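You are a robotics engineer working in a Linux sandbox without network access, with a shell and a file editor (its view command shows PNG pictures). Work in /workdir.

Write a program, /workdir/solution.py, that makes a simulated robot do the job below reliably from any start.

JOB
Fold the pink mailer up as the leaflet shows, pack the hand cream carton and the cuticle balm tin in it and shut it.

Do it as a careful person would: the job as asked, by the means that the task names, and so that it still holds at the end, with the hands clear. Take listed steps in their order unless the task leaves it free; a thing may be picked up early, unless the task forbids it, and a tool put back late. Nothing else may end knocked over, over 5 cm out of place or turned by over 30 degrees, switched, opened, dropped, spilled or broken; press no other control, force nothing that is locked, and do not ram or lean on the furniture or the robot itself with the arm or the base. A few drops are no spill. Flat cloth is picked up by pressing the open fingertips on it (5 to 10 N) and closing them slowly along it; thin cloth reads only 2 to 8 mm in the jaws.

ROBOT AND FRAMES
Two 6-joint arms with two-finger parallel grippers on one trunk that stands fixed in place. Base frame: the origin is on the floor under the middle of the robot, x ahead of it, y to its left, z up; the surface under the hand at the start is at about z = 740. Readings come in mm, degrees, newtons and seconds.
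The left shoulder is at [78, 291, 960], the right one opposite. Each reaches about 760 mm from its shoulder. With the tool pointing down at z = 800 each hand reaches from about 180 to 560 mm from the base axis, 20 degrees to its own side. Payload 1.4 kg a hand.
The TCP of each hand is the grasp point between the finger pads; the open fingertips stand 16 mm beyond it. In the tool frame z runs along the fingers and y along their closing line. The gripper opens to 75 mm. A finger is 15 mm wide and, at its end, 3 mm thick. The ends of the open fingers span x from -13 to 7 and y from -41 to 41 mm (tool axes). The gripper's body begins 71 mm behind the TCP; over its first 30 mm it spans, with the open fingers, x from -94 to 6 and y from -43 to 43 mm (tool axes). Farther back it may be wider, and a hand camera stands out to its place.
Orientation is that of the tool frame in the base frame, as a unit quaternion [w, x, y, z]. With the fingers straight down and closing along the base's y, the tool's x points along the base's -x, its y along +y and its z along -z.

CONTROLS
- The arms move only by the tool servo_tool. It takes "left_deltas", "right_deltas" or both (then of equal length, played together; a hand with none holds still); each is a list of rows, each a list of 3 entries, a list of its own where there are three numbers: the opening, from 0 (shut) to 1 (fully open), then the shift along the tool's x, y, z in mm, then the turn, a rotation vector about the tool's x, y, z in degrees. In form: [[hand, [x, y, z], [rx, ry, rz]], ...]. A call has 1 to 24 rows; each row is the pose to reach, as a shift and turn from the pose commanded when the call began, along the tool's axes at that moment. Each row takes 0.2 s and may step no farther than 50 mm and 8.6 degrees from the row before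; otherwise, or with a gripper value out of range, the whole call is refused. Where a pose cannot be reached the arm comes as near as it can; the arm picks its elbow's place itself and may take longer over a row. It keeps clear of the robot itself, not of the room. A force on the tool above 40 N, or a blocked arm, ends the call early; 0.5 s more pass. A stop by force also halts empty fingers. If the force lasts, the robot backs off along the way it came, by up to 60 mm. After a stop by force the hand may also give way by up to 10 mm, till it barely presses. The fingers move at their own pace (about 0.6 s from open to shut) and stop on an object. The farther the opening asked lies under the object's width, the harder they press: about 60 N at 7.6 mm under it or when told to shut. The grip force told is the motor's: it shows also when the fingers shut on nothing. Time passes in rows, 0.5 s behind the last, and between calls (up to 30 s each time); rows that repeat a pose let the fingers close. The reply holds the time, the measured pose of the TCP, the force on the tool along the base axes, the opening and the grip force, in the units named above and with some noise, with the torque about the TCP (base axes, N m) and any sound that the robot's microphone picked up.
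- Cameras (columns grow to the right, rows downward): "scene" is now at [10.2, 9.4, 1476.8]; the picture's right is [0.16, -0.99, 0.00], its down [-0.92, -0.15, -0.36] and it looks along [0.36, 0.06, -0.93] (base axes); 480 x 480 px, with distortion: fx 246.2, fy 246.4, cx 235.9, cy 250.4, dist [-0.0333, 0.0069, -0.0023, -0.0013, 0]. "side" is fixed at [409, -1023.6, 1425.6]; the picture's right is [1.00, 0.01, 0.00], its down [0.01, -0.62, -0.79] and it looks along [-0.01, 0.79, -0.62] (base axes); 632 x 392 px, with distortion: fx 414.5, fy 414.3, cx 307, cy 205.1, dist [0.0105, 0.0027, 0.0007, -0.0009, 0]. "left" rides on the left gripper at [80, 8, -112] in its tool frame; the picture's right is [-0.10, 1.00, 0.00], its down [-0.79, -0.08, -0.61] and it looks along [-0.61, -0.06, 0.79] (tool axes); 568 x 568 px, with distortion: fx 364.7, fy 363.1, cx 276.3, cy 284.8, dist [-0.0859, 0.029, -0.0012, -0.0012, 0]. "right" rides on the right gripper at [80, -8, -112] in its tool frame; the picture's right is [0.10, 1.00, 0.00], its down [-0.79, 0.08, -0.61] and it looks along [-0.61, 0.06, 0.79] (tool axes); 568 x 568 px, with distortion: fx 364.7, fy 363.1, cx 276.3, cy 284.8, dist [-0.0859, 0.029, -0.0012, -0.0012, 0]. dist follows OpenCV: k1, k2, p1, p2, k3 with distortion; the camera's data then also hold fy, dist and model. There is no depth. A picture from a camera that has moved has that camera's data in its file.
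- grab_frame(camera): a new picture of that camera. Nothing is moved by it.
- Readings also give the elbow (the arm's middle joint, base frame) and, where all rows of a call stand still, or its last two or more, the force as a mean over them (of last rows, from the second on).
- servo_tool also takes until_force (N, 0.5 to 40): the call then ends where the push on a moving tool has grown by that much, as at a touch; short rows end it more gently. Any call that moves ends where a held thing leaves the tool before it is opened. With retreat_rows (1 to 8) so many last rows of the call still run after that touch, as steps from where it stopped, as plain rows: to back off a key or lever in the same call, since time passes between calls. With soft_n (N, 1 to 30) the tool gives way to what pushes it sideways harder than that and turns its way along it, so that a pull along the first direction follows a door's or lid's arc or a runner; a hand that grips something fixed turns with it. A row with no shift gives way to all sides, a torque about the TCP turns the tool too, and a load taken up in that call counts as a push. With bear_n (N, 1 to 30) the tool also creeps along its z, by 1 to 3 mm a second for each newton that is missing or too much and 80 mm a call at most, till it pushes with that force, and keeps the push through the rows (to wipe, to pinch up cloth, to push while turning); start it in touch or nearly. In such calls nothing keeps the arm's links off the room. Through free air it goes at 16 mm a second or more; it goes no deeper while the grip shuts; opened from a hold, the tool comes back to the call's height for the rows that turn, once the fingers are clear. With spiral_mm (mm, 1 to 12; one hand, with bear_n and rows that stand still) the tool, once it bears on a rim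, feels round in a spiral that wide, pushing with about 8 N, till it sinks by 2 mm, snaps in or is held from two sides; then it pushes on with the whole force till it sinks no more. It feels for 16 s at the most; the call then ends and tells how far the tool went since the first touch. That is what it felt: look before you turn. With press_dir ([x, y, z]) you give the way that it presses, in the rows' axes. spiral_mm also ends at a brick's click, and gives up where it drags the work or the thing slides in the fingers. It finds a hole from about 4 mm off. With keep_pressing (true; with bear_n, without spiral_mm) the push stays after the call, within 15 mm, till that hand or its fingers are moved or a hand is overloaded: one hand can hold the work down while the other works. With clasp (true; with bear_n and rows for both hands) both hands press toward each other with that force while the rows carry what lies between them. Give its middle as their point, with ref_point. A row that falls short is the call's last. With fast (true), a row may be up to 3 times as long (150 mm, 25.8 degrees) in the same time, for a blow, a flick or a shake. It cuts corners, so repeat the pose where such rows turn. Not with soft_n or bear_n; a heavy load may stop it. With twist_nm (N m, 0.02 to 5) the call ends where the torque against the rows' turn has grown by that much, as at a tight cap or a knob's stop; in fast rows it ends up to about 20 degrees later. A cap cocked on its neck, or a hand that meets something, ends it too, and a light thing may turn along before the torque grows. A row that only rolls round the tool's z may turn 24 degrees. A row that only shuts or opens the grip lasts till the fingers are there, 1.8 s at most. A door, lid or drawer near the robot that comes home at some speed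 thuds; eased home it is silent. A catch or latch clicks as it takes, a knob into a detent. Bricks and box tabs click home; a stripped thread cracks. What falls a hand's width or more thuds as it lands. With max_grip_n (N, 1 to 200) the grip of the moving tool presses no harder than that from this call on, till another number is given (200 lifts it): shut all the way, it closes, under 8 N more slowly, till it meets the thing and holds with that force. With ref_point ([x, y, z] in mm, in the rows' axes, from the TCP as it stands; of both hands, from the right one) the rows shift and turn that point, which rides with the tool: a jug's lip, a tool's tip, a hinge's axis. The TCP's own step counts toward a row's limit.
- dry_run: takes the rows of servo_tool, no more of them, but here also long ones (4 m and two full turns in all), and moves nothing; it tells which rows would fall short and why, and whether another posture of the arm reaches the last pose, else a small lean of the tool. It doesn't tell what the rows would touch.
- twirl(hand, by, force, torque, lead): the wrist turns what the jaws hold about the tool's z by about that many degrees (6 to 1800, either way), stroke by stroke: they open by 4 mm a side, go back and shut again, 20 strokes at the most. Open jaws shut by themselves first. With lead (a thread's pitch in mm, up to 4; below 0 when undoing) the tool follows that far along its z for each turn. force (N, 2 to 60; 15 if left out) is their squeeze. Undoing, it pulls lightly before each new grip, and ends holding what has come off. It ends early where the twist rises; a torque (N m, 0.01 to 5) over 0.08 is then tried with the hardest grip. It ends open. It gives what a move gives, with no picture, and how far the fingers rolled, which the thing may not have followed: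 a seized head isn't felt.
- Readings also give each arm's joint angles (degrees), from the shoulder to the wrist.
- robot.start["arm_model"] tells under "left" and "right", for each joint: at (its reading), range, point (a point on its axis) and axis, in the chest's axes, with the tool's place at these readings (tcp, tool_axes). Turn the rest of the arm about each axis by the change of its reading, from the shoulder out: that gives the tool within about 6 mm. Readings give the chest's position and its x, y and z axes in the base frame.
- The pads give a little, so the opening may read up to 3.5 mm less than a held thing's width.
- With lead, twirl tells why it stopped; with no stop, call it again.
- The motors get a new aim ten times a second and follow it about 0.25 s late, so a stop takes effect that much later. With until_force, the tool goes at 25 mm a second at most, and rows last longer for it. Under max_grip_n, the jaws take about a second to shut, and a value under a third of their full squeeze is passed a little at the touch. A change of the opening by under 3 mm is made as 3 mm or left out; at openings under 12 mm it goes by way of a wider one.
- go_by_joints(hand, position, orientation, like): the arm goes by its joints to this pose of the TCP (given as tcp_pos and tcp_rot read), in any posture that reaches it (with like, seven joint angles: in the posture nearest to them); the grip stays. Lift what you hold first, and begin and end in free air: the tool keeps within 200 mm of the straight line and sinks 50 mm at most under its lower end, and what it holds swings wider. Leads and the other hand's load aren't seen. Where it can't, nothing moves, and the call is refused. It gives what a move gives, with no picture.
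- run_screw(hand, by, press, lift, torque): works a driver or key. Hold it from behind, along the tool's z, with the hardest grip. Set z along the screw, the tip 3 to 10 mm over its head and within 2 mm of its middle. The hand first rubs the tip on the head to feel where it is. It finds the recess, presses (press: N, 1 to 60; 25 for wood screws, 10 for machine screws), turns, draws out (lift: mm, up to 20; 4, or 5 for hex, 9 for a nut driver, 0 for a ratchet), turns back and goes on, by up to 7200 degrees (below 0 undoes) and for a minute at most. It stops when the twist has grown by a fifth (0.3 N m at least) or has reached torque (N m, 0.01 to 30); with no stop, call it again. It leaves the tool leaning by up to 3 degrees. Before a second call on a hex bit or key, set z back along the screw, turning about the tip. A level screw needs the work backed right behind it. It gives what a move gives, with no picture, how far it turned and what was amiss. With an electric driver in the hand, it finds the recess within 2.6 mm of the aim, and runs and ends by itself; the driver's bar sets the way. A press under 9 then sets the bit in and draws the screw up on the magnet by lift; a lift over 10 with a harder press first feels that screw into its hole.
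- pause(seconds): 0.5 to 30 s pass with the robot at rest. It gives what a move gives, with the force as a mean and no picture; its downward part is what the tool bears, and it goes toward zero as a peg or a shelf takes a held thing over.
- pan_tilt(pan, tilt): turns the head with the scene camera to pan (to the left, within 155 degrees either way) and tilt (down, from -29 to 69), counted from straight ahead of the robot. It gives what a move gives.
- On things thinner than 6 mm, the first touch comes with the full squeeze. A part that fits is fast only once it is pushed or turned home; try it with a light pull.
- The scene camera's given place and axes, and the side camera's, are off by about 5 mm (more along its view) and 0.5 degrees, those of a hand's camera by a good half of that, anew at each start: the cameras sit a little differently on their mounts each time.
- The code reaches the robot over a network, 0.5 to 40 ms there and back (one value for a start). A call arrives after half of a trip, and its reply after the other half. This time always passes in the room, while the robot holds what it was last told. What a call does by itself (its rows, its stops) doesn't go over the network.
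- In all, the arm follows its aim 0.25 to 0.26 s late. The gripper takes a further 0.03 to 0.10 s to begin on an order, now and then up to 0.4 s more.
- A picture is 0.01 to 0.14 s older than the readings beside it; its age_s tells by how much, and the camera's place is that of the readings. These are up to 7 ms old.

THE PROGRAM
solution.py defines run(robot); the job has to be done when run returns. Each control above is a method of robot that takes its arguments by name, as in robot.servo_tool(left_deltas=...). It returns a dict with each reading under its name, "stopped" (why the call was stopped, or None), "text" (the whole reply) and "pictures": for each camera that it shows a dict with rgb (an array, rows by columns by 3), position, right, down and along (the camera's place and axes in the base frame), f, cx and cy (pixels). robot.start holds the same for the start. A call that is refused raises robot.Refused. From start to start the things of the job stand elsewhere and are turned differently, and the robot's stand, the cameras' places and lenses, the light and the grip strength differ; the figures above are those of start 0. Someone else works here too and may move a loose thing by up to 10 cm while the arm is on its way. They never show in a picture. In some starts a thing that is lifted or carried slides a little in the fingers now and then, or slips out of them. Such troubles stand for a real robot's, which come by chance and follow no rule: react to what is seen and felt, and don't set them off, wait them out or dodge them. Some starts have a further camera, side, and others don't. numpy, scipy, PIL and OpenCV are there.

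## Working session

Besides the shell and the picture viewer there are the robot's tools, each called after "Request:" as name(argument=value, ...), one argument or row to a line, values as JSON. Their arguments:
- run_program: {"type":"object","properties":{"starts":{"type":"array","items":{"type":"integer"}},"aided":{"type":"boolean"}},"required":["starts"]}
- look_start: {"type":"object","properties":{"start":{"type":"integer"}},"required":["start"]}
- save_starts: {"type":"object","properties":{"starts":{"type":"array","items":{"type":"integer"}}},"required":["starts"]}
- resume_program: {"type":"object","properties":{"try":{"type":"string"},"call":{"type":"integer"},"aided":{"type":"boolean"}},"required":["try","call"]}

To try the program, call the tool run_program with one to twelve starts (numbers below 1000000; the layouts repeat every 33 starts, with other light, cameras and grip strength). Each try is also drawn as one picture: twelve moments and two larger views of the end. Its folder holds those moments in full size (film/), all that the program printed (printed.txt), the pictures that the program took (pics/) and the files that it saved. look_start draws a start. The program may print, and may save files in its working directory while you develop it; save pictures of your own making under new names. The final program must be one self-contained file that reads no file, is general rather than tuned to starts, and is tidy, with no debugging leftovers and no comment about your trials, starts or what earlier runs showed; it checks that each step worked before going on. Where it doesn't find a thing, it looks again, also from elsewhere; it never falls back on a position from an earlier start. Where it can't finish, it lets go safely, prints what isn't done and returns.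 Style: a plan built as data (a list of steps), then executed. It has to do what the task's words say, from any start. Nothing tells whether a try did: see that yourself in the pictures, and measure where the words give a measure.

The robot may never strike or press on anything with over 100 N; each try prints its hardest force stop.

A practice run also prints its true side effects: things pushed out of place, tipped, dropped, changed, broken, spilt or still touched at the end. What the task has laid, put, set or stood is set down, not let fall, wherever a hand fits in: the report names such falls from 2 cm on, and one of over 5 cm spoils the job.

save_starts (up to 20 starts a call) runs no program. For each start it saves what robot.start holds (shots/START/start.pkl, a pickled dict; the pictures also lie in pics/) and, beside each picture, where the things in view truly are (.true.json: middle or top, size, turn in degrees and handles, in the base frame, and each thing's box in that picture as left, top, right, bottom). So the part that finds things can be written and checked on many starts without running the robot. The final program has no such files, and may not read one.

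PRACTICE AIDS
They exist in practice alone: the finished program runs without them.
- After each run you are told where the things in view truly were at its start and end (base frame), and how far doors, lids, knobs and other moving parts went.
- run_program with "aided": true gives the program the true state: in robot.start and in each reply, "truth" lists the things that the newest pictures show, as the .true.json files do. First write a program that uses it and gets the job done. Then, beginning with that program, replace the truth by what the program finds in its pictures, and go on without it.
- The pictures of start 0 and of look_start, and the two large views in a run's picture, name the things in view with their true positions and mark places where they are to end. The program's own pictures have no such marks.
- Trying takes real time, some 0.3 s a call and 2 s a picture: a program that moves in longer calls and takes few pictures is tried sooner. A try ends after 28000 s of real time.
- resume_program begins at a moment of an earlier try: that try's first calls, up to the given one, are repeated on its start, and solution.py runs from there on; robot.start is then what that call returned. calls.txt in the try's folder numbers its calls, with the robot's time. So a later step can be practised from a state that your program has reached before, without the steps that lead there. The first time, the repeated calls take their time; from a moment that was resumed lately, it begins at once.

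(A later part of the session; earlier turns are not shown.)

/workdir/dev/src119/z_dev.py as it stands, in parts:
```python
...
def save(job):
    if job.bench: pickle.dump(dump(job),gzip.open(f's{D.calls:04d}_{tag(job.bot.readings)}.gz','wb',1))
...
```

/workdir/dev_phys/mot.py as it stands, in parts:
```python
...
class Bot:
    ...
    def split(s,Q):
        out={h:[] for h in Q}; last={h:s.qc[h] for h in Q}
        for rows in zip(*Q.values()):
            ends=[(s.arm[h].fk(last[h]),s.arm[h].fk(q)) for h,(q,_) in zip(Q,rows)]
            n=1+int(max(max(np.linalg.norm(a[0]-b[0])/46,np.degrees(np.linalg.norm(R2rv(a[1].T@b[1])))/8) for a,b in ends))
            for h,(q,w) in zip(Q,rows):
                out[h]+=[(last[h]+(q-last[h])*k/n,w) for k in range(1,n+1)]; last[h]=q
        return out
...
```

Request:
run_program(
  starts=[107,108,109,110,111,112,113,114,115,116,117,118],
)

```text
start 107: the program ran to its end; ended at 1139 s after 626 calls; force stops 0; side effects: none; picture: runs/119_start107/film.png
truly, at the start (base frame, mm): pink mailer middle [415.0, 50.0, 741.0], turned 159.0 degrees; hand cream carton middle [396.0, 359.0, 750.0], turned -53.0 degrees; pink mailer inside top [414.0, 46.0, 743.0], turned 159.0 degrees; cuticle balm tin middle [518.0, -306.0, 749.0], turned -38.0 degrees; pink mailer right front ear middle [339.0, 172.0, 741.0], turned to -0.0 degrees (shut 90.0, open 0.0); pink mailer lid middle [352.0, -113.0, 741.0], turned to -0.0 degrees (shut 90.0, open 0.0); pink mailer right lid wing middle [254.0, -75.0, 741.0], turned to 0.0 degrees (shut 90.0, open 0.0); pink mailer tuck flap middle [322.0, -190.0, 741.0], turned to -0.0 degrees (shut 90.0, open 0.0); pink mailer front wall middle [447.0, 132.0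, 741.0], turned to 0.0 degrees (shut 90.0, open 0.0); pink mailer back wall middle [383.0, -32.0, 741.0], turned to -0.0 degrees (shut 90.0, open 0.0); pink mailer right outer wall middle [298.0, 95.0, 741.0], turned to -0.0 degrees (shut 90.0, open 0.0); pink mailer right back ear middle [277.0, 11.0, 741.0], turned to 0.0 degrees (shut 90.0, open 0.0); pink mailer right wall top middle [266.0, 108.0, 741.0], turned to -0.0 degrees (shut 90.0, open 0.0); pink mailer right inner wall middle [234.0, 120.0, 741.0], turned to -0.0 degrees (shut 90.0, open 0.0); pink mailer left lid wing middle [450.0, -151.0, 741.0], turned to 0.0 degrees (shut 90.0, open 0.0); pink mailer left back ear middle [491.0, -72.0, 741.0], turned to 0.0 degrees (shut 90.0, open 0.0)
truly, at the end (base frame, mm): pink mailer middle [437.0, -9.0, 741.0], turned -90.0 degrees; hand cream carton middle [440.0, 26.0, 753.0], turned 0.0 degrees; pink mailer inside top [441.0, -9.0, 743.0], turned -90.0 degrees; cuticle balm tin middle [436.0, -37.0, 752.0], turned -38.0 degrees
truly, parts that move: pink mailer right front ear turns from 90 (shut) to 0 (open) degrees: -0 at the start, -6.5 to 155.3 on the way, 89.6 at the end; pink mailer lid turns from 90 (shut) to 0 (open) degrees: -0 at the start, -5.3 to 91.5 on the way, 91.5 at the end; pink mailer right lid wing turns from 90 (shut) to 0 (open) degrees: 0 at the start, 0 to 160.7 on the way, 95.3 at the end; pink mailer tuck flap turns from 90 (shut) to 0 (open) degrees: -0 at the start, -0 to 127.3 on the way, 88.1 at the end; pink mailer front wall turns from 90 (shut) to 0 (open) degrees: 0 at the start, 0 to 139.3 on the way, 89.4 at the end; pink mailer back wall turns from 90 (shut) to 0 (open) degrees: -0 at the start, -0.1 to 143.9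 on the way, 90.9 at the end; pink mailer right outer wall turns from 90 (shut) to 0 (open) degrees: -0 at the start, -0.3 to 90.5 on the way, 89.6 at the end; pink mailer right back ear turns from 90 (shut) to 0 (open) degrees: 0 at the start, -17 to 144.6 on the way, 89.5 at the end

start 108: the program ran to its end; ended at 1216 s after 672 calls; force stops 1, the hardest at 40 N; side effects: none; picture: runs/119_start108/film.png
truly, at the start (base frame, mm): pink mailer middle [329.0, -16.0, 741.0], turned -54.0 degrees; hand cream carton middle [246.0, 288.0, 750.0], turned 57.0 degrees; pink mailer inside top [333.0, -14.0, 743.0], turned -54.0 degrees; cuticle balm tin middle [257.0, -303.0, 749.0], turned -106.0 degrees; pink mailer right front ear middle [326.0, -160.0, 741.0], turned to -0.0 degrees (shut 90.0, open 0.0); pink mailer front wall middle [258.0, -67.0, 741.0], turned to 0.0 degrees (shut 90.0, open 0.0); pink mailer right outer wall middle [402.0, -118.0, 741.0], turned to -0.0 degrees (shut 90.0, open 0.0); pink mailer right wall top middle [423.0, -146.0, 741.0], turned to 0.0 degrees (shut 90.0, open 0.0); pink mailer right inner wall middle [443.0, -174.0, 741.0], turned to 0.0 degrees (shut 90.0, open 0.0); pink mailer left back ear middle [333.0, 128.0, 741.0], turned to 0.0 degrees (shut 90.0, open 0.0); pink mailer left outer wall middle [256.0, 85.0, 741.0], turned to -0.0 degrees (shut 90.0, open 0.0); pink mailer left wall top middle [236.0, 114.0, 741.0], turned to 0.0 degrees (shut 90.0, open 0.0); pink mailer left inner wall middle [216.0, 141.0, 741.0], turned to 0.0 degrees (shut 90.0, open 0.0); pink mailer right back ear middle [467.0, -59.0, 741.0], turned to 0.0 degrees (shut 90.0, open 0.0); pink mailer left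 lid wing middle [410.0, 171.0, 741.0], turned to 0.0 degrees (shut 90.0, open 0.0); pink mailer back wall middle [401.0, 35.0, 741.0], turned to -0.0 degrees (shut 90.0, open 0.0)
truly, at the end (base frame, mm): pink mailer middle [447.0, -1.0, 741.0], turned -92.0 degrees; hand cream carton middle [444.0, 33.0, 753.0], turned -3.0 degrees; pink mailer inside top [451.0, -1.0, 743.0], turned -92.0 degrees; cuticle balm tin middle [444.0, -26.0, 752.0], turned -18.0 degrees; leaflet middle [591.0, -458.0, 873.0], turned -98.0 degrees
truly, parts that move: pink mailer right front ear turns from 90 (shut) to 0 (open) degrees: -0 at the start, -6.3 to 154 on the way, 89.5 at the end; pink mailer front wall turns from 90 (shut) to 0 (open) degrees: 0 at the start, 0 to 139.1 on the way, 89.4 at the end; pink mailer right outer wall turns from 90 (shut) to 0 (open) degrees: -0 at the start, -0.1 to 90.5 on the way, 89.6 at the end; pink mailer right wall top turns from 90 (shut) to 0 (open) degrees: 0 at the start, -3 to 93.4 on the way, 91.6 at the end; pink mailer right inner wall turns from 90 (shut) to 0 (open) degrees: 0 at the start, 0 to 136.9 on the way, 87.8 at the end; pink mailer left back ear turns from 90 (shut) to 0 (open) degrees: 0 at the start, -11.4 to 144 on the way, 89.5 at the end; pink mailer left outer wall turns from 90 (shut) to 0 (open) degrees: -0 at the start, -0.2 to 90.4 on the way, 89.7 at the end; pink mailer left wall top turns from 90 (shut) to 0 (open) degrees: 0 at the start, -3.1 to 80.6 on the way, 78.6 at the end
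raise the back wall: stopped in row 1 (right hand): the force on the tool passed its limit at 40 N (the readings are from after the stop); the commanded pose is now the measured one

start 109: the program ran to its end; ended at 1193 s after 644 calls; force stops 0; side effects: none; picture: runs/119_start109/film.png
truly, at the start (base frame, mm): pink mailer middle [362.0, -14.0, 741.0], turned 19.0 degrees; hand cream carton middle [249.0, 351.0, 750.0], turned -109.0 degrees; pink mailer inside top [360.0, -10.0, 743.0], turned 19.0 degrees; cuticle balm tin middle [505.0, -157.0, 749.0], turned 90.0 degrees; pink mailer lid middle [306.0, 152.0, 741.0], turned to -0.0 degrees (shut 90.0, open 0.0); pink mailer tuck flap middle [280.0, 230.0, 741.0], turned to -0.0 degrees (shut 90.0, open 0.0); pink mailer back wall middle [334.0, 70.0, 741.0], turned to -0.0 degrees (shut 90.0, open 0.0); pink mailer left lid wing middle [206.0, 119.0, 741.0], turned to 0.0 degrees (shut 90.0, open 0.0); pink mailer right lid wing middle [406.0, 186.0, 741.0], turned to 0.0 degrees (shut 90.0, open 0.0); pink mailer left back ear middle [225.0, 32.0, 741.0], turned to 0.0 degrees (shut 90.0, open 0.0); pink mailer right back ear middle [443.0, 105.0, 741.0], turned to 0.0 degrees (shut 90.0, open 0.0); pink mailer left outer wall middle [243.0, -53.0, 741.0], turned to -0.0 degrees (shut 90.0, open 0.0); pink mailer right outer wall middle [480.0, 26.0, 741.0], turned to -0.0 degrees (shut 90.0, open 0.0); pink mailer left wall top middle [210.0, -65.0, 741.0], turned to -0.0 degrees (shut 90.0, open 0.0); pink mailer right wall top middle [513.0, 37.0, 741.0], turned to 0.0 degrees (shut 90.0, open 0.0); pink mailer left inner wall middle [178.0, -75.0, 741.0], turned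 to -0.0 degrees (shut 90.0, open 0.0)
truly, at the end (base frame, mm): pink mailer middle [426.0, 7.0, 741.0], turned -89.0 degrees; hand cream carton middle [425.0, 41.0, 753.0], turned -179.0 degrees; pink mailer inside top [430.0, 7.0, 743.0], turned -89.0 degrees; cuticle balm tin middle [421.0, -20.0, 752.0], turned 75.0 degrees
truly, parts that move: pink mailer lid turns from 90 (shut) to 0 (open) degrees: -0 at the start, -5.4 to 91.5 on the way, 91.5 at the end; pink mailer tuck flap turns from 90 (shut) to 0 (open) degrees: -0 at the start, -0 to 130.5 on the way, 88.1 at the end; pink mailer back wall turns from 90 (shut) to 0 (open) degrees: -0 at the start, -0.1 to 143.5 on the way, 90.9 at the end; pink mailer left lid wing turns from 90 (shut) to 0 (open) degrees: 0 at the start, 0 to 163.2 on the way, 95.5 at the end; pink mailer right lid wing turns from 90 (shut) to 0 (open) degrees: 0 at the start, 0 to 162.2 on the way, 95.5 at the end; pink mailer left back ear turns from 90 (shut) to 0 (open) degrees: 0 at the start, -16 to 144.2 on the way, 89.5 at the end; pink mailer right back ear turns from 90 (shut) to 0 (open) degrees: 0 at the start, -16 to 143.9 on the way, 89.5 at the end; pink mailer left outer wall turns from 90 (shut) to 0 (open) degrees: -0 at the start, -0.2 to 90.4 on the way, 89.6 at the end
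lift the tuck flap: the mailer is not where it was seen

start 110: the program ran to its end; ended at 1163 s after 640 calls; force stops 0; side effects: none; picture: runs/119_start110/film.png
truly, at the start (base frame, mm): pink mailer middle [422.0, -22.0, 741.0], turned -54.0 degrees; hand cream carton middle [599.0, 313.0, 750.0], turned -53.0 degrees; pink mailer inside top [425.0, -19.0, 743.0], turned -54.0 degrees; cuticle balm tin middle [276.0, -348.0, 749.0], turned 99.0 degrees; pink mailer front wall middle [350.0, -73.0, 741.0], turned to 0.0 degrees (shut 90.0, open 0.0); pink mailer left front ear middle [284.0, 21.0, 741.0], turned to -0.0 degrees (shut 90.0, open 0.0); pink mailer right front ear middle [418.0, -166.0, 741.0], turned to -0.0 degrees (shut 90.0, open 0.0); pink mailer left outer wall middle [349.0, 80.0, 741.0], turned to -0.0 degrees (shut 90.0, open 0.0); pink mailer left wall top middle [328.0, 108.0, 741.0], turned to 0.0 degrees (shut 90.0, open 0.0); pink mailer left inner wall middle [308.0, 136.0, 741.0], turned to 0.0 degrees (shut 90.0, open 0.0); pink mailer right outer wall middle [495.0, -123.0, 741.0], turned to -0.0 degrees (shut 90.0, open 0.0); pink mailer right wall top middle [515.0, -152.0, 741.0], turned to 0.0 degrees (shut 90.0, open 0.0); pink mailer back wall middle [493.0, 30.0, 741.0], turned to -0.0 degrees (shut 90.0, open 0.0); pink mailer left back ear middle [425.0, 122.0, 741.0], turned to 0.0 degrees (shut 90.0, open 0.0); pink mailer right inner wall middle [535.0, -179.0, 741.0], turned to 0.0 degrees (shut 90.0, open 0.0); pink mailer right back ear middle [559.0, -64.0, 741.0], turned to 0.0 degrees (shut 90.0, open 0.0)
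truly, at the end (base frame, mm): pink mailer middle [437.0, 0.0, 741.0], turned -88.0 degrees; hand cream carton middle [434.0, 34.0, 753.0], turned 1.0 degrees; pink mailer inside top [441.0, 0.0, 743.0], turned -88.0 degrees; cuticle balm tin middle [433.0, -28.0, 752.0], turned -157.0 degrees
truly, parts that move: pink mailer front wall turns from 90 (shut) to 0 (open) degrees: 0 at the start, 0 to 137.9 on the way, 89.3 at the end; pink mailer left front ear turns from 90 (shut) to 0 (open) degrees: -0 at the start, -4.4 to 148.5 on the way, 89.5 at the end; pink mailer right front ear turns from 90 (shut) to 0 (open) degrees: -0 at the start, -4.4 to 150.1 on the way, 89.5 at the end; pink mailer left outer wall turns from 90 (shut) to 0 (open) degrees: -0 at the start, -0.2 to 90.4 on the way, 89.6 at the end; pink mailer left wall top turns from 90 (shut) to 0 (open) degrees: 0 at the start, -2.9 to 85.2 on the way, 83.7 at the end; pink mailer left inner wall turns from 90 (shut) to 0 (open) degrees: 0 at the start, 0 to 132.4 on the way, 95.6 at the end; pink mailer right outer wall turns from 90 (shut) to 0 (open) degrees: -0 at the start, -0.2 to 90.5 on the way, 89.6 at the end; pink mailer right wall top turns from 90 (shut) to 0 (open) degrees: 0 at the start, -3.1 to 93.1 on the way, 92 at the end

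start 111: the program ran to its end; ended at 1213 s after 672 calls; force stops 0; side effects: none; picture: runs/119_start111/film.png
truly, at the start (base frame, mm): pink mailer middle [530.0, 100.0, 741.0], turned 125.0 degrees; hand cream carton middle [457.0, 370.0, 750.0], turned -80.0 degrees; pink mailer inside top [526.0, 97.0, 743.0], turned 125.0 degrees; cuticle balm tin middle [433.0, -268.0, 749.0], turned -59.0 degrees; pink mailer right inner wall middle [417.0, 258.0, 741.0], turned to 0.0 degrees (shut 90.0, open 0.0); pink mailer right wall top middle [437.0, 230.0, 741.0], turned to 0.0 degrees (shut 90.0, open 0.0); pink mailer right back ear middle [393.0, 143.0, 741.0], turned to 0.0 degrees (shut 90.0, open 0.0); pink mailer right outer wall middle [457.0, 202.0, 741.0], turned to 0.0 degrees (shut 90.0, open 0.0); pink mailer right lid wing middle [326.0, 84.0, 741.0], turned to 0.0 degrees (shut 90.0, open 0.0); pink mailer right front ear middle [534.0, 244.0, 741.0], turned to -0.0 degrees (shut 90.0, open 0.0); pink mailer back wall middle [458.0, 49.0, 741.0], turned to -0.0 degrees (shut 90.0, open 0.0); pink mailer lid middle [387.0, -1.0, 741.0], turned to -0.0 degrees (shut 90.0, open 0.0); pink mailer front wall middle [601.0, 150.0, 741.0], turned to 0.0 degrees (shut 90.0, open 0.0); pink mailer tuck flap middle [320.0, -49.0, 741.0], turned to -0.0 degrees (shut 90.0, open 0.0); pink mailer left back ear middle [526.0, -44.0, 741.0], turned to 0.0 degrees (shut 90.0, open 0.0); pink mailer left lid wing middle [448.0, -87.0, 741.0], turned to 0.0 degrees (shut 90.0, open 0.0)
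truly, at the end (base frame, mm): pink mailer middle [438.0, -5.0, 741.0], turned -90.0 degrees; hand cream carton middle [437.0, 30.0, 753.0], turned -1.0 degrees; pink mailer inside top [442.0, -5.0, 743.0], turned -90.0 degrees; cuticle balm tin middle [435.0, -29.0, 752.0], turned -64.0 degrees
truly, parts that move: pink mailer right inner wall turns from 90 (shut) to 0 (open) degrees: 0 at the start, 0 to 137.7 on the way, 86.3 at the end; pink mailer right wall top turns from 90 (shut) to 0 (open) degrees: 0 at the start, -2.9 to 94.2 on the way, 93.1 at the end; pink mailer right back ear turns from 90 (shut) to 0 (open) degrees: 0 at the start, -11.1 to 144.5 on the way, 89.5 at the end; pink mailer right outer wall turns from 90 (shut) to 0 (open) degrees: 0 at the start, -0.1 to 90.5 on the way, 89.6 at the end; pink mailer right lid wing turns from 90 (shut) to 0 (open) degrees: 0 at the start, 0 to 161.5 on the way, 95.8 at the end; pink mailer right front ear turns from 90 (shut) to 0 (open) degrees: -0 at the start, -4.1 to 147.6 on the way, 89.5 at the end; pink mailer back wall turns from 90 (shut) to 0 (open) degrees: -0 at the start, -0.1 to 141.5 on the way, 90.9 at the end; pink mailer lid turns from 90 (shut) to 0 (open) degrees: -0 at the start, -5.4 to 91.5 on the way, 91.5 at the end
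put the hand cream carton aside: the grip missed the hand cream carton
put the hand cream carton aside: the hand cream carton lies otherwise than it was seen

start 112: the program ran to its end; ended at 1174 s after 651 calls; force stops 0; side effects: none; picture: runs/119_start112/film.png
truly, at the start (base frame, mm): pink mailer middle [467.0, -183.0, 741.0], turned -35.0 degrees; hand cream carton middle [367.0, 36.0, 750.0], turned 55.0 degrees; pink mailer inside top [469.0, -179.0, 743.0], turned -35.0 degrees; cuticle balm tin middle [499.0, -423.0, 749.0], turned 26.0 degrees; pink mailer front wall middle [416.0, -254.0, 741.0], turned to 0.0 degrees (shut 90.0, open 0.0); pink mailer left front ear middle [323.0, -188.0, 741.0], turned to -0.0 degrees (shut 90.0, open 0.0); pink mailer right front ear middle [511.0, -320.0, 741.0], turned to -0.0 degrees (shut 90.0, open 0.0); pink mailer left outer wall middle [364.0, -111.0, 741.0], turned to -0.0 degrees (shut 90.0, open 0.0); pink mailer left wall top middle [336.0, -91.0, 741.0], turned to 0.0 degrees (shut 90.0, open 0.0); pink mailer right outer wall middle [569.0, -254.0, 741.0], turned to -0.0 degrees (shut 90.0, open 0.0); pink mailer left inner wall middle [308.0, -71.0, 741.0], turned to 0.0 degrees (shut 90.0, open 0.0); pink mailer right wall top middle [597.0, -275.0, 741.0], turned to 0.0 degrees (shut 90.0, open 0.0); pink mailer back wall middle [517.0, -110.0, 741.0], turned to -0.0 degrees (shut 90.0, open 0.0); pink mailer left back ear middle [422.0, -46.0, 741.0], turned to 0.0 degrees (shut 90.0, open 0.0); pink mailer right inner wall middle [626.0, -294.0, 741.0], turned to 0.0 degrees (shut 90.0, open 0.0); pink mailer right back ear middle [611.0, -178.0, 741.0], turned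 to 0.0 degrees (shut 90.0, open 0.0)
truly, at the end (base frame, mm): pink mailer middle [433.0, 3.0, 741.0], turned -89.0 degrees; hand cream carton middle [429.0, 37.0, 753.0], turned -180.0 degrees; pink mailer inside top [437.0, 3.0, 743.0], turned -89.0 degrees; cuticle balm tin middle [430.0, -24.0, 752.0], turned 42.0 degrees
truly, parts that move: pink mailer front wall turns from 90 (shut) to 0 (open) degrees: 0 at the start, 0 to 138.9 on the way, 89.4 at the end; pink mailer left front ear turns from 90 (shut) to 0 (open) degrees: -0 at the start, -6 to 148.9 on the way, 89.5 at the end; pink mailer right front ear turns from 90 (shut) to 0 (open) degrees: -0 at the start, -6 to 147.2 on the way, 89.5 at the end; pink mailer left outer wall turns from 90 (shut) to 0 (open) degrees: -0 at the start, -0.2 to 90.4 on the way, 89.7 at the end; pink mailer left wall top turns from 90 (shut) to 0 (open) degrees: 0 at the start, -3.1 to 80.5 on the way, 78.7 at the end; pink mailer right outer wall turns from 90 (shut) to 0 (open) degrees: -0 at the start, -0.2 to 90.5 on the way, 89.6 at the end; pink mailer left inner wall turns from 90 (shut) to 0 (open) degrees: 0 at the start, 0 to 131.1 on the way, 100.5 at the end; pink mailer right wall top turns from 90 (shut) to 0 (open) degrees: 0 at the start, -3.1 to 92 on the way, 90.7 at the end

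start 113: the program ran to its end; ended at 1182 s after 638 calls; force stops 0; side effects: none; picture: runs/119_start113/film.png
truly, at the start (base frame, mm): pink mailer middle [354.0, -42.0, 741.0], turned 161.0 degrees; hand cream carton middle [287.0, 286.0, 750.0], turned -32.0 degrees; pink mailer inside top [353.0, -46.0, 743.0], turned 161.0 degrees; cuticle balm tin middle [523.0, -282.0, 749.0], turned -133.0 degrees; pink mailer right front ear middle [273.0, 76.0, 741.0], turned to -0.0 degrees (shut 90.0, open 0.0); pink mailer front wall middle [383.0, 41.0, 741.0], turned to 0.0 degrees (shut 90.0, open 0.0); pink mailer right outer wall middle [236.0, -2.0, 741.0], turned to -0.0 degrees (shut 90.0, open 0.0); pink mailer right wall top middle [203.0, 9.0, 741.0], turned to -0.0 degrees (shut 90.0, open 0.0); pink mailer right inner wall middle [171.0, 20.0, 741.0], turned to -0.0 degrees (shut 90.0, open 0.0); pink mailer tuck flap middle [272.0, -286.0, 741.0], turned to -0.0 degrees (shut 90.0, open 0.0); pink mailer left front ear middle [491.0, 3.0, 741.0], turned to -0.0 degrees (shut 90.0, open 0.0); pink mailer right back ear middle [218.0, -88.0, 741.0], turned to 0.0 degrees (shut 90.0, open 0.0); pink mailer back wall middle [326.0, -126.0, 741.0], turned to -0.0 degrees (shut 90.0, open 0.0); pink mailer left outer wall middle [473.0, -83.0, 741.0], turned to -0.0 degrees (shut 90.0, open 0.0); pink mailer left wall top middle [506.0, -94.0, 741.0], turned to 0.0 degrees (shut 90.0, open 0.0); pink mailer lid middle [299.0, -208.0, 741.0], turned to -0.0 degrees (shut 90.0, open 0.0)
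truly, at the end (base frame, mm): pink mailer middle [437.0, -3.0, 741.0], turned -90.0 degrees; hand cream carton middle [435.0, 33.0, 753.0], turned -1.0 degrees; pink mailer inside top [441.0, -3.0, 743.0], turned -90.0 degrees; cuticle balm tin middle [434.0, -30.0, 752.0], turned -135.0 degrees
truly, parts that move: pink mailer right front ear turns from 90 (shut) to 0 (open) degrees: -0 at the start, -4.4 to 151.1 on the way, 89.5 at the end; pink mailer front wall turns from 90 (shut) to 0 (open) degrees: 0 at the start, 0 to 137.9 on the way, 89.3 at the end; pink mailer right outer wall turns from 90 (shut) to 0 (open) degrees: -0 at the start, -0.2 to 90.5 on the way, 89.6 at the end; pink mailer right wall top turns from 90 (shut) to 0 (open) degrees: -0 at the start, -3.4 to 92.8 on the way, 90.4 at the end; pink mailer right inner wall turns from 90 (shut) to 0 (open) degrees: -0 at the start, -0 to 133.8 on the way, 89 at the end; pink mailer tuck flap turns from 90 (shut) to 0 (open) degrees: -0 at the start, -0 to 115.3 on the way, 88.1 at the end; pink mailer left front ear turns from 90 (shut) to 0 (open) degrees: -0 at the start, -4.4 to 149.3 on the way, 89.5 at the end; pink mailer right back ear turns from 90 (shut) to 0 (open) degrees: 0 at the start, -13.6 to 144.4 on the way, 89.5 at the end

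start 114: the program ran to its end; ended at 1188 s after 641 calls; force stops 0; side effects: none; picture: runs/119_start114/film.png
truly, at the start (base frame, mm): pink mailer middle [300.0, 59.0, 741.0], turned -54.0 degrees; hand cream carton middle [304.0, 309.0, 750.0], turned 70.0 degrees; pink mailer inside top [303.0, 61.0, 743.0], turned -54.0 degrees; cuticle balm tin middle [337.0, -224.0, 749.0], turned -44.0 degrees; pink mailer right front ear middle [298.0, -85.0, 741.0], turned to -0.0 degrees (shut 90.0, open 0.0); pink mailer front wall middle [229.0, 7.0, 741.0], turned to 0.0 degrees (shut 90.0, open 0.0); pink mailer right outer wall middle [374.0, -42.0, 741.0], turned to -0.0 degrees (shut 90.0, open 0.0); pink mailer right wall top middle [394.0, -70.0, 741.0], turned to 0.0 degrees (shut 90.0, open 0.0); pink mailer right inner wall middle [414.0, -98.0, 741.0], turned to 0.0 degrees (shut 90.0, open 0.0); pink mailer right back ear middle [438.0, 17.0, 741.0], turned to 0.0 degrees (shut 90.0, open 0.0); pink mailer left back ear middle [303.0, 203.0, 741.0], turned to 0.0 degrees (shut 90.0, open 0.0); pink mailer left outer wall middle [227.0, 160.0, 741.0], turned to -0.0 degrees (shut 90.0, open 0.0); pink mailer back wall middle [372.0, 111.0, 741.0], turned to -0.0 degrees (shut 90.0, open 0.0); pink mailer left front ear middle [162.0, 101.0, 741.0], turned to -0.0 degrees (shut 90.0, open 0.0); pink mailer left wall top middle [206.0, 188.0, 741.0], turned to 0.0 degrees (shut 90.0, open 0.0); pink mailer left inner wall middle [186.0, 216.0, 741.0], turned to 0.0 degrees (shut 90.0, open 0.0)
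truly, at the end (base frame, mm): pink mailer middle [452.0, 3.0, 741.0], turned -87.0 degrees; hand cream carton middle [448.0, 35.0, 753.0], turned 3.0 degrees; cuticle balm tin middle [449.0, -25.0, 752.0], turned -11.0 degrees
truly, parts that move: pink mailer right front ear turns from 90 (shut) to 0 (open) degrees: -0 at the start, -5.6 to 148.6 on the way, 89.5 at the end; pink mailer front wall turns from 90 (shut) to 0 (open) degrees: 0 at the start, -0.1 to 138.7 on the way, 89.3 at the end; pink mailer right outer wall turns from 90 (shut) to 0 (open) degrees: -0 at the start, -0.3 to 90.5 on the way, 89.6 at the end; pink mailer right wall top turns from 90 (shut) to 0 (open) degrees: 0 at the start, -3 to 94.9 on the way, 93.3 at the end; pink mailer right inner wall turns from 90 (shut) to 0 (open) degrees: 0 at the start, 0 to 135.2 on the way, 86 at the end; pink mailer right back ear turns from 90 (shut) to 0 (open) degrees: 0 at the start, -15.2 to 144.7 on the way, 89.5 at the end; pink mailer left back ear turns from 90 (shut) to 0 (open) degrees: 0 at the start, -15.2 to 145 on the way, 89.5 at the end; pink mailer left outer wall turns from 90 (shut) to 0 (open) degrees: -0 at the start, -0.5 to 90.4 on the way, 89.6 at the end

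start 115: the program ran to its end; ended at 1119 s after 610 calls; force stops 1, the hardest at 40 N; side effects: none; picture: runs/119_start115/film.png
truly, at the start (base frame, mm): pink mailer middle [440.0, 135.0, 741.0], turned 160.0 degrees; hand cream carton middle [459.0, 330.0, 750.0], turned -135.0 degrees; pink mailer inside top [438.0, 131.0, 743.0], turned 160.0 degrees; cuticle balm tin middle [527.0, -355.0, 749.0], turned -3.0 degrees; pink mailer right outer wall middle [322.0, 178.0, 741.0], turned to -0.0 degrees (shut 90.0, open 0.0); pink mailer right wall top middle [289.0, 190.0, 741.0], turned to 0.0 degrees (shut 90.0, open 0.0); pink mailer right front ear middle [361.0, 256.0, 741.0], turned to -0.0 degrees (shut 90.0, open 0.0); pink mailer right inner wall middle [257.0, 202.0, 741.0], turned to 0.0 degrees (shut 90.0, open 0.0); pink mailer right back ear middle [302.0, 93.0, 741.0], turned to 0.0 degrees (shut 90.0, open 0.0); pink mailer front wall middle [470.0, 217.0, 741.0], turned to 0.0 degrees (shut 90.0, open 0.0); pink mailer back wall middle [409.0, 52.0, 741.0], turned to -0.0 degrees (shut 90.0, open 0.0); pink mailer right lid wing middle [281.0, 7.0, 741.0], turned to 0.0 degrees (shut 90.0, open 0.0); pink mailer left front ear middle [577.0, 177.0, 741.0], turned to -0.0 degrees (shut 90.0, open 0.0); pink mailer lid middle [380.0, -29.0, 741.0], turned to -0.0 degrees (shut 90.0, open 0.0); pink mailer left outer wall middle [557.0, 92.0, 741.0], turned to -0.0 degrees (shut 90.0, open 0.0); pink mailer left back ear middle [518.0, 14.0, 741.0], turned to 0.0 degrees (shut 90.0, open 0.0)
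truly, at the end (base frame, mm): pink mailer middle [440.0, -8.0, 741.0], turned -91.0 degrees; hand cream carton middle [436.0, 25.0, 753.0], turned 178.0 degrees; pink mailer inside top [444.0, -8.0, 743.0], turned -91.0 degrees; cuticle balm tin middle [437.0, -36.0, 752.0], turned 3.0 degrees
truly, parts that move: pink mailer right outer wall turns from 90 (shut) to 0 (open) degrees: -0 at the start, -0.2 to 90.4 on the way, 89.6 at the end; pink mailer right wall top turns from 90 (shut) to 0 (open) degrees: 0 at the start, -3 to 92.8 on the way, 91.4 at the end; pink mailer right front ear turns from 90 (shut) to 0 (open) degrees: -0 at the start, -6.1 to 147.1 on the way, 89.5 at the end; pink mailer right inner wall turns from 90 (shut) to 0 (open) degrees: 0 at the start, -0.1 to 136.5 on the way, 87.9 at the end; pink mailer right back ear turns from 90 (shut) to 0 (open) degrees: 0 at the start, -11.7 to 144.2 on the way, 89.5 at the end; pink mailer front wall turns from 90 (shut) to 0 (open) degrees: 0 at the start, 0 to 139 on the way, 89.4 at the end; pink mailer back wall turns from 90 (shut) to 0 (open) degrees: -0 at the start, -0.1 to 141.7 on the way, 90.9 at the end; pink mailer right lid wing turns from 90 (shut) to 0 (open) degrees: 0 at the start, 0 to 161.7 on the way, 95.2 at the end

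start 116: the program ran to its end; ended at 1201 s after 654 calls; force stops 0; side effects: none; picture: runs/119_start116/film.png
truly, at the start (base frame, mm): pink mailer middle [462.0, -70.0, 741.0], turned 116.0 degrees; hand cream carton middle [389.0, 368.0, 750.0], turned 140.0 degrees; pink mailer inside top [459.0, -72.0, 743.0], turned 116.0 degrees; cuticle balm tin middle [323.0, -374.0, 749.0], turned 11.0 degrees; pink mailer left lid wing middle [353.0, -242.0, 741.0], turned to 0.0 degrees (shut 90.0, open 0.0); pink mailer lid middle [306.0, -148.0, 741.0], turned to -0.0 degrees (shut 90.0, open 0.0); pink mailer back wall middle [383.0, -109.0, 741.0], turned to -0.0 degrees (shut 90.0, open 0.0); pink mailer left back ear middle [436.0, -212.0, 741.0], turned to 0.0 degrees (shut 90.0, open 0.0); pink mailer tuck flap middle [232.0, -184.0, 741.0], turned to -0.0 degrees (shut 90.0, open 0.0); pink mailer right lid wing middle [259.0, -54.0, 741.0], turned to 0.0 degrees (shut 90.0, open 0.0); pink mailer left outer wall middle [518.0, -182.0, 741.0], turned to -0.0 degrees (shut 90.0, open 0.0); pink mailer right back ear middle [334.0, -6.0, 741.0], turned to 0.0 degrees (shut 90.0, open 0.0); pink mailer left wall top middle [533.0, -213.0, 741.0], turned to 0.0 degrees (shut 90.0, open 0.0); pink mailer right inner wall middle [376.0, 104.0, 741.0], turned to 0.0 degrees (shut 90.0, open 0.0); pink mailer right wall top middle [391.0, 73.0, 741.0], turned to 0.0 degrees (shut 90.0, open 0.0); pink mailer left inner wall middle [549.0, -244.0, 741.0], turned to 0.0 degrees (shut 90.0, open 0.0)
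truly, at the end (base frame, mm): pink mailer middle [436.0, 8.0, 741.0], turned -90.0 degrees; hand cream carton middle [435.0, 42.0, 753.0], turned 180.0 degrees; pink mailer inside top [440.0, 8.0, 743.0], turned -90.0 degrees; cuticle balm tin middle [435.0, -18.0, 752.0], turned 72.0 degrees; leaflet middle [695.0, -478.0, 873.0], turned -91.0 degrees
truly, parts that move: pink mailer left lid wing turns from 90 (shut) to 0 (open) degrees: 0 at the start, 0 to 163.4 on the way, 97 at the end; pink mailer lid turns from 90 (shut) to 0 (open) degrees: -0 at the start, -5.6 to 91.5 on the way, 91.5 at the end; pink mailer back wall turns from 90 (shut) to 0 (open) degrees: -0 at the start, -0.1 to 143.2 on the way, 90.9 at the end; pink mailer left back ear turns from 90 (shut) to 0 (open) degrees: 0 at the start, -14.7 to 145.3 on the way, 89.5 at the end; pink mailer tuck flap turns from 90 (shut) to 0 (open) degrees: -0 at the start, -0 to 115.5 on the way, 88.1 at the end; pink mailer right lid wing turns from 90 (shut) to 0 (open) degrees: 0 at the start, 0 to 166.1 on the way, 98.7 at the end; pink mailer left outer wall turns from 90 (shut) to 0 (open) degrees: -0 at the start, -0.2 to 90.5 on the way, 89.6 at the end; pink mailer right back ear turns from 90 (shut) to 0 (open) degrees: 0 at the start, -14.7 to 147.2 on the way, 89.5 at the end

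start 117: the program ran to its end; ended at 1242 s after 692 calls; force stops 1, the hardest at 40 N; side effects: none; picture: runs/119_start117/film.png
truly, at the start (base frame, mm): pink mailer middle [431.0, 67.0, 741.0], turned -81.0 degrees; hand cream carton middle [528.0, 360.0, 750.0], turned -150.0 degrees; pink mailer inside top [435.0, 68.0, 743.0], turned -81.0 degrees; cuticle balm tin middle [314.0, -233.0, 749.0], turned -30.0 degrees; pink mailer left inner wall middle [401.0, 259.0, 741.0], turned to 0.0 degrees (shut 90.0, open 0.0); pink mailer left wall top middle [406.0, 225.0, 741.0], turned to 0.0 degrees (shut 90.0, open 0.0); pink mailer left outer wall middle [412.0, 190.0, 741.0], turned to -0.0 degrees (shut 90.0, open 0.0); pink mailer left front ear middle [328.0, 167.0, 741.0], turned to -0.0 degrees (shut 90.0, open 0.0); pink mailer left back ear middle [499.0, 194.0, 741.0], turned to 0.0 degrees (shut 90.0, open 0.0); pink mailer right front ear middle [364.0, -60.0, 741.0], turned to -0.0 degrees (shut 90.0, open 0.0); pink mailer front wall middle [345.0, 53.0, 741.0], turned to 0.0 degrees (shut 90.0, open 0.0); pink mailer left lid wing middle [587.0, 198.0, 741.0], turned to 0.0 degrees (shut 90.0, open 0.0); pink mailer right outer wall middle [451.0, -56.0, 741.0], turned to -0.0 degrees (shut 90.0, open 0.0); pink mailer back wall middle [518.0, 81.0, 741.0], turned to -0.0 degrees (shut 90.0, open 0.0); pink mailer right wall top middle [456.0, -91.0, 741.0], turned to 0.0 degrees (shut 90.0, open 0.0); pink mailer right inner wall middle [462.0, -125.0, 741.0], turned to 0.0 degrees (shut 90.0, open 0.0)
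truly, at the end (base frame, mm): pink mailer middle [430.0, 1.0, 741.0], turned -90.0 degrees; hand cream carton middle [424.0, 37.0, 753.0], turned -180.0 degrees; pink mailer inside top [434.0, 1.0, 743.0], turned -90.0 degrees; cuticle balm tin middle [429.0, -25.0, 752.0], turned -90.0 degrees; leaflet middle [687.0, -389.0, 873.0], turned -81.0 degrees
truly, parts that move: pink mailer left inner wall turns from 90 (shut) to 0 (open) degrees: 0 at the start, 0 to 130.7 on the way, 87.1 at the end; pink mailer left wall top turns from 90 (shut) to 0 (open) degrees: 0 at the start, -3.2 to 94.5 on the way, 92.3 at the end; pink mailer left outer wall turns from 90 (shut) to 0 (open) degrees: -0 at the start, -0.1 to 90.4 on the way, 89.6 at the end; pink mailer left front ear turns from 90 (shut) to 0 (open) degrees: -0 at the start, -6.7 to 143.8 on the way, 89.5 at the end; pink mailer left back ear turns from 90 (shut) to 0 (open) degrees: 0 at the start, -9 to 143.7 on the way, 89.5 at the end; pink mailer right front ear turns from 90 (shut) to 0 (open) degrees: -0 at the start, -6.7 to 149.5 on the way, 89.5 at the end; pink mailer front wall turns from 90 (shut) to 0 (open) degrees: 0 at the start, 0 to 139.6 on the way, 89.3 at the end; pink mailer left lid wing turns from 90 (shut) to 0 (open) degrees: 0 at the start, 0 to 159.3 on the way, 94.2 at the end
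raise the back wall: stopped in row 9 (right hand): the force on the tool passed its limit at 40 N (the readings are from after the stop); the commanded pose is now the measured one

start 118: the program ran to its end; ended at 1132 s after 623 calls; force stops 0; side effects: none; picture: runs/119_start118/film.png
truly, at the start (base frame, mm): pink mailer middle [480.0, -29.0, 741.0], turned 94.0 degrees; hand cream carton middle [275.0, 187.0, 750.0], turned -55.0 degrees; pink mailer inside top [476.0, -29.0, 743.0], turned 94.0 degrees; cuticle balm tin middle [420.0, -490.0, 749.0], turned 64.0 degrees; pink mailer right lid wing middle [298.0, 64.0, 741.0], turned to 0.0 degrees (shut 90.0, open 0.0); pink mailer right back ear middle [386.0, 80.0, 741.0], turned to 0.0 degrees (shut 90.0, open 0.0); pink mailer left lid wing middle [313.0, -146.0, 741.0], turned to 0.0 degrees (shut 90.0, open 0.0); pink mailer lid middle [306.0, -41.0, 741.0], turned to -0.0 degrees (shut 90.0, open 0.0); pink mailer right outer wall middle [472.0, 96.0, 741.0], turned to -0.0 degrees (shut 90.0, open 0.0); pink mailer right wall top middle [469.0, 131.0, 741.0], turned to 0.0 degrees (shut 90.0, open 0.0); pink mailer back wall middle [392.0, -35.0, 741.0], turned to -0.0 degrees (shut 90.0, open 0.0); pink mailer right inner wall middle [467.0, 165.0, 741.0], turned to 0.0 degrees (shut 90.0, open 0.0); pink mailer tuck flap middle [224.0, -47.0, 741.0], turned to -0.0 degrees (shut 90.0, open 0.0); pink mailer left back ear middle [402.0, -150.0, 741.0], turned to 0.0 degrees (shut 90.0, open 0.0); pink mailer right front ear middle [559.0, 92.0, 741.0], turned to -0.0 degrees (shut 90.0, open 0.0); pink mailer left outer wall middle [489.0, -154.0, 741.0], turned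 to -0.0 degrees (shut 90.0, open 0.0)
truly, at the end (base frame, mm): pink mailer middle [434.0, -1.0, 741.0], turned -91.0 degrees; hand cream carton middle [430.0, 33.0, 753.0], turned -1.0 degrees; pink mailer inside top [438.0, -1.0, 743.0], turned -91.0 degrees; leaflet middle [665.0, -518.0, 873.0], turned -97.0 degrees
truly, parts that move: pink mailer right lid wing turns from 90 (shut) to 0 (open) degrees: 0 at the start, 0 to 164.9 on the way, 97.9 at the end; pink mailer right back ear turns from 90 (shut) to 0 (open) degrees: 0 at the start, -15.1 to 145.5 on the way, 89.5 at the end; pink mailer left lid wing turns from 90 (shut) to 0 (open) degrees: 0 at the start, 0 to 161.6 on the way, 95.8 at the end; pink mailer lid turns from 90 (shut) to 0 (open) degrees: -0 at the start, -5.5 to 91.5 on the way, 91.5 at the end; pink mailer right outer wall turns from 90 (shut) to 0 (open) degrees: -0 at the start, -0.2 to 90.5 on the way, 89.6 at the end; pink mailer right wall top turns from 90 (shut) to 0 (open) degrees: 0 at the start, -2.8 to 94.3 on the way, 93.1 at the end; pink mailer back wall turns from 90 (shut) to 0 (open) degrees: -0 at the start, -0.2 to 143.3 on the way, 90.9 at the end; pink mailer right inner wall turns from 90 (shut) to 0 (open) degrees: 0 at the start, 0 to 137.7 on the way, 86.2 at the end
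```

```bash
cd /workdir && for s in $(seq 107 118); do cmp solution.py runs/119_start$s/solution.py; echo "$s: $(wc -l < runs/119_start$s/printed.txt) lines printed, $(grep -c Stopped runs/119_start$s/printed.txt) stopped"; done; python - <<'E'
from PIL import Image, ImageDraw
import glob
key=lambda f:int(f.split('/')[-1].split('_')[0])
W=270
im=Image.new('RGB',(W*6,W*4))
for i,s in enumerate(range(107,119)):
    sc=sorted(glob.glob(f'runs/119_start{s}/pics/*_scene.png'),key=key)
    p=Image.open(sc[-4]).convert('RGB'); w,h=p.size
    p=p.crop((w//2-65,int(h*.29),w//2+65,int(h*.29)+140)).resize((W,W),Image.LANCZOS); ImageDraw.Draw(p).text((4,4),f'{s} packed',fill=(0,255,255))
    im.paste(p,((i%6)*W,(i//6)*2*W))
    fs=sorted(glob.glob(f'runs/119_start{s}/pics/*_left.png'),key=key)
    q=Image.open(fs[-1]).convert('RGB').crop((160,90,420,350)).resize((W,W),Image.LANCZOS); ImageDraw.Draw(q).text((4,4),f'{s} end',fill=(0,255,255))
    im.paste(q,((i%6)*W,((i//6)*2+1)*W))
im.save('m1.png')
E
```

```text
107: 0 lines printed, 0 stopped
108: 1 lines printed, 0 stopped
109: 1 lines printed, 0 stopped
110: 0 lines printed, 0 stopped
111: 2 lines printed, 0 stopped
112: 0 lines printed, 0 stopped
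113: 0 lines printed, 0 stopped
114: 0 lines printed, 0 stopped
115: 0 lines printed, 0 stopped
116: 0 lines printed, 0 stopped
117: 1 lines printed, 0 stopped
118: 0 lines printed, 0 stopped
```

View /workdir/m1.png

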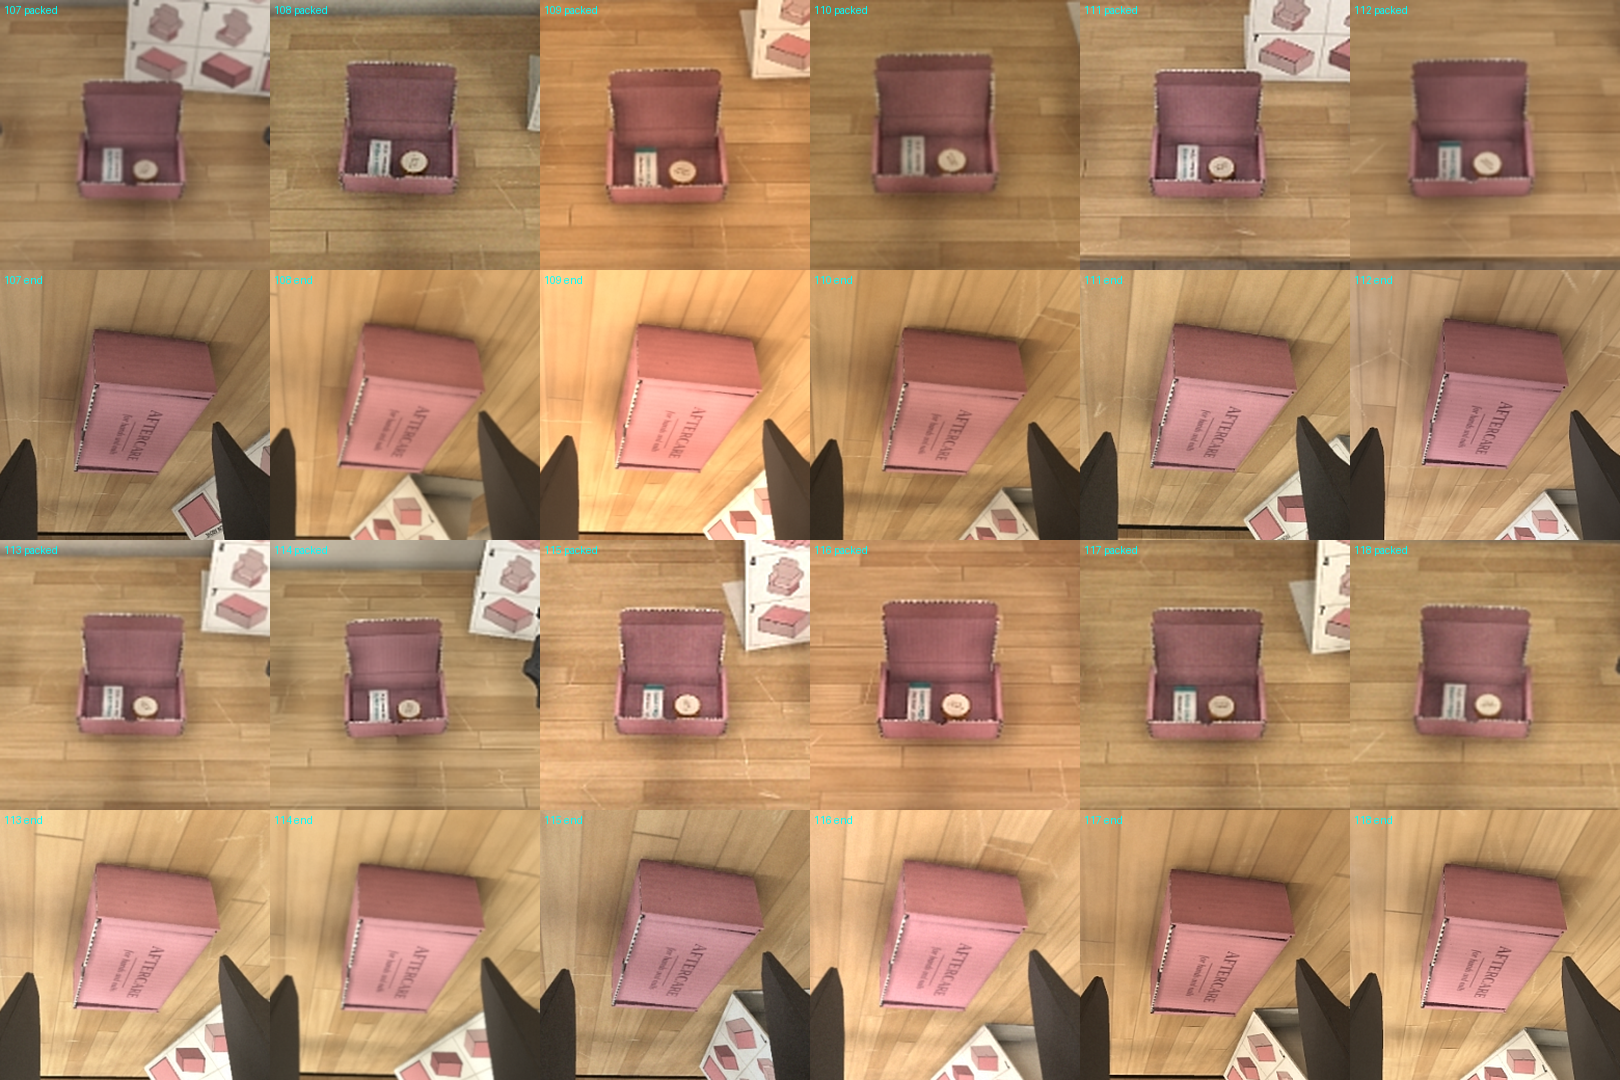

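```bash
cd /workdir && cmp solution.py dev/v119.py && echo identical && python3 -m py_compile solution.py && echo compiles && wc -l solution.py && grep -nE "open\(|pickle|truth|imread|imwrite|np\.load|np\.save" solution.py | head
```

```text
identical
compiles
2112 solution.py
```

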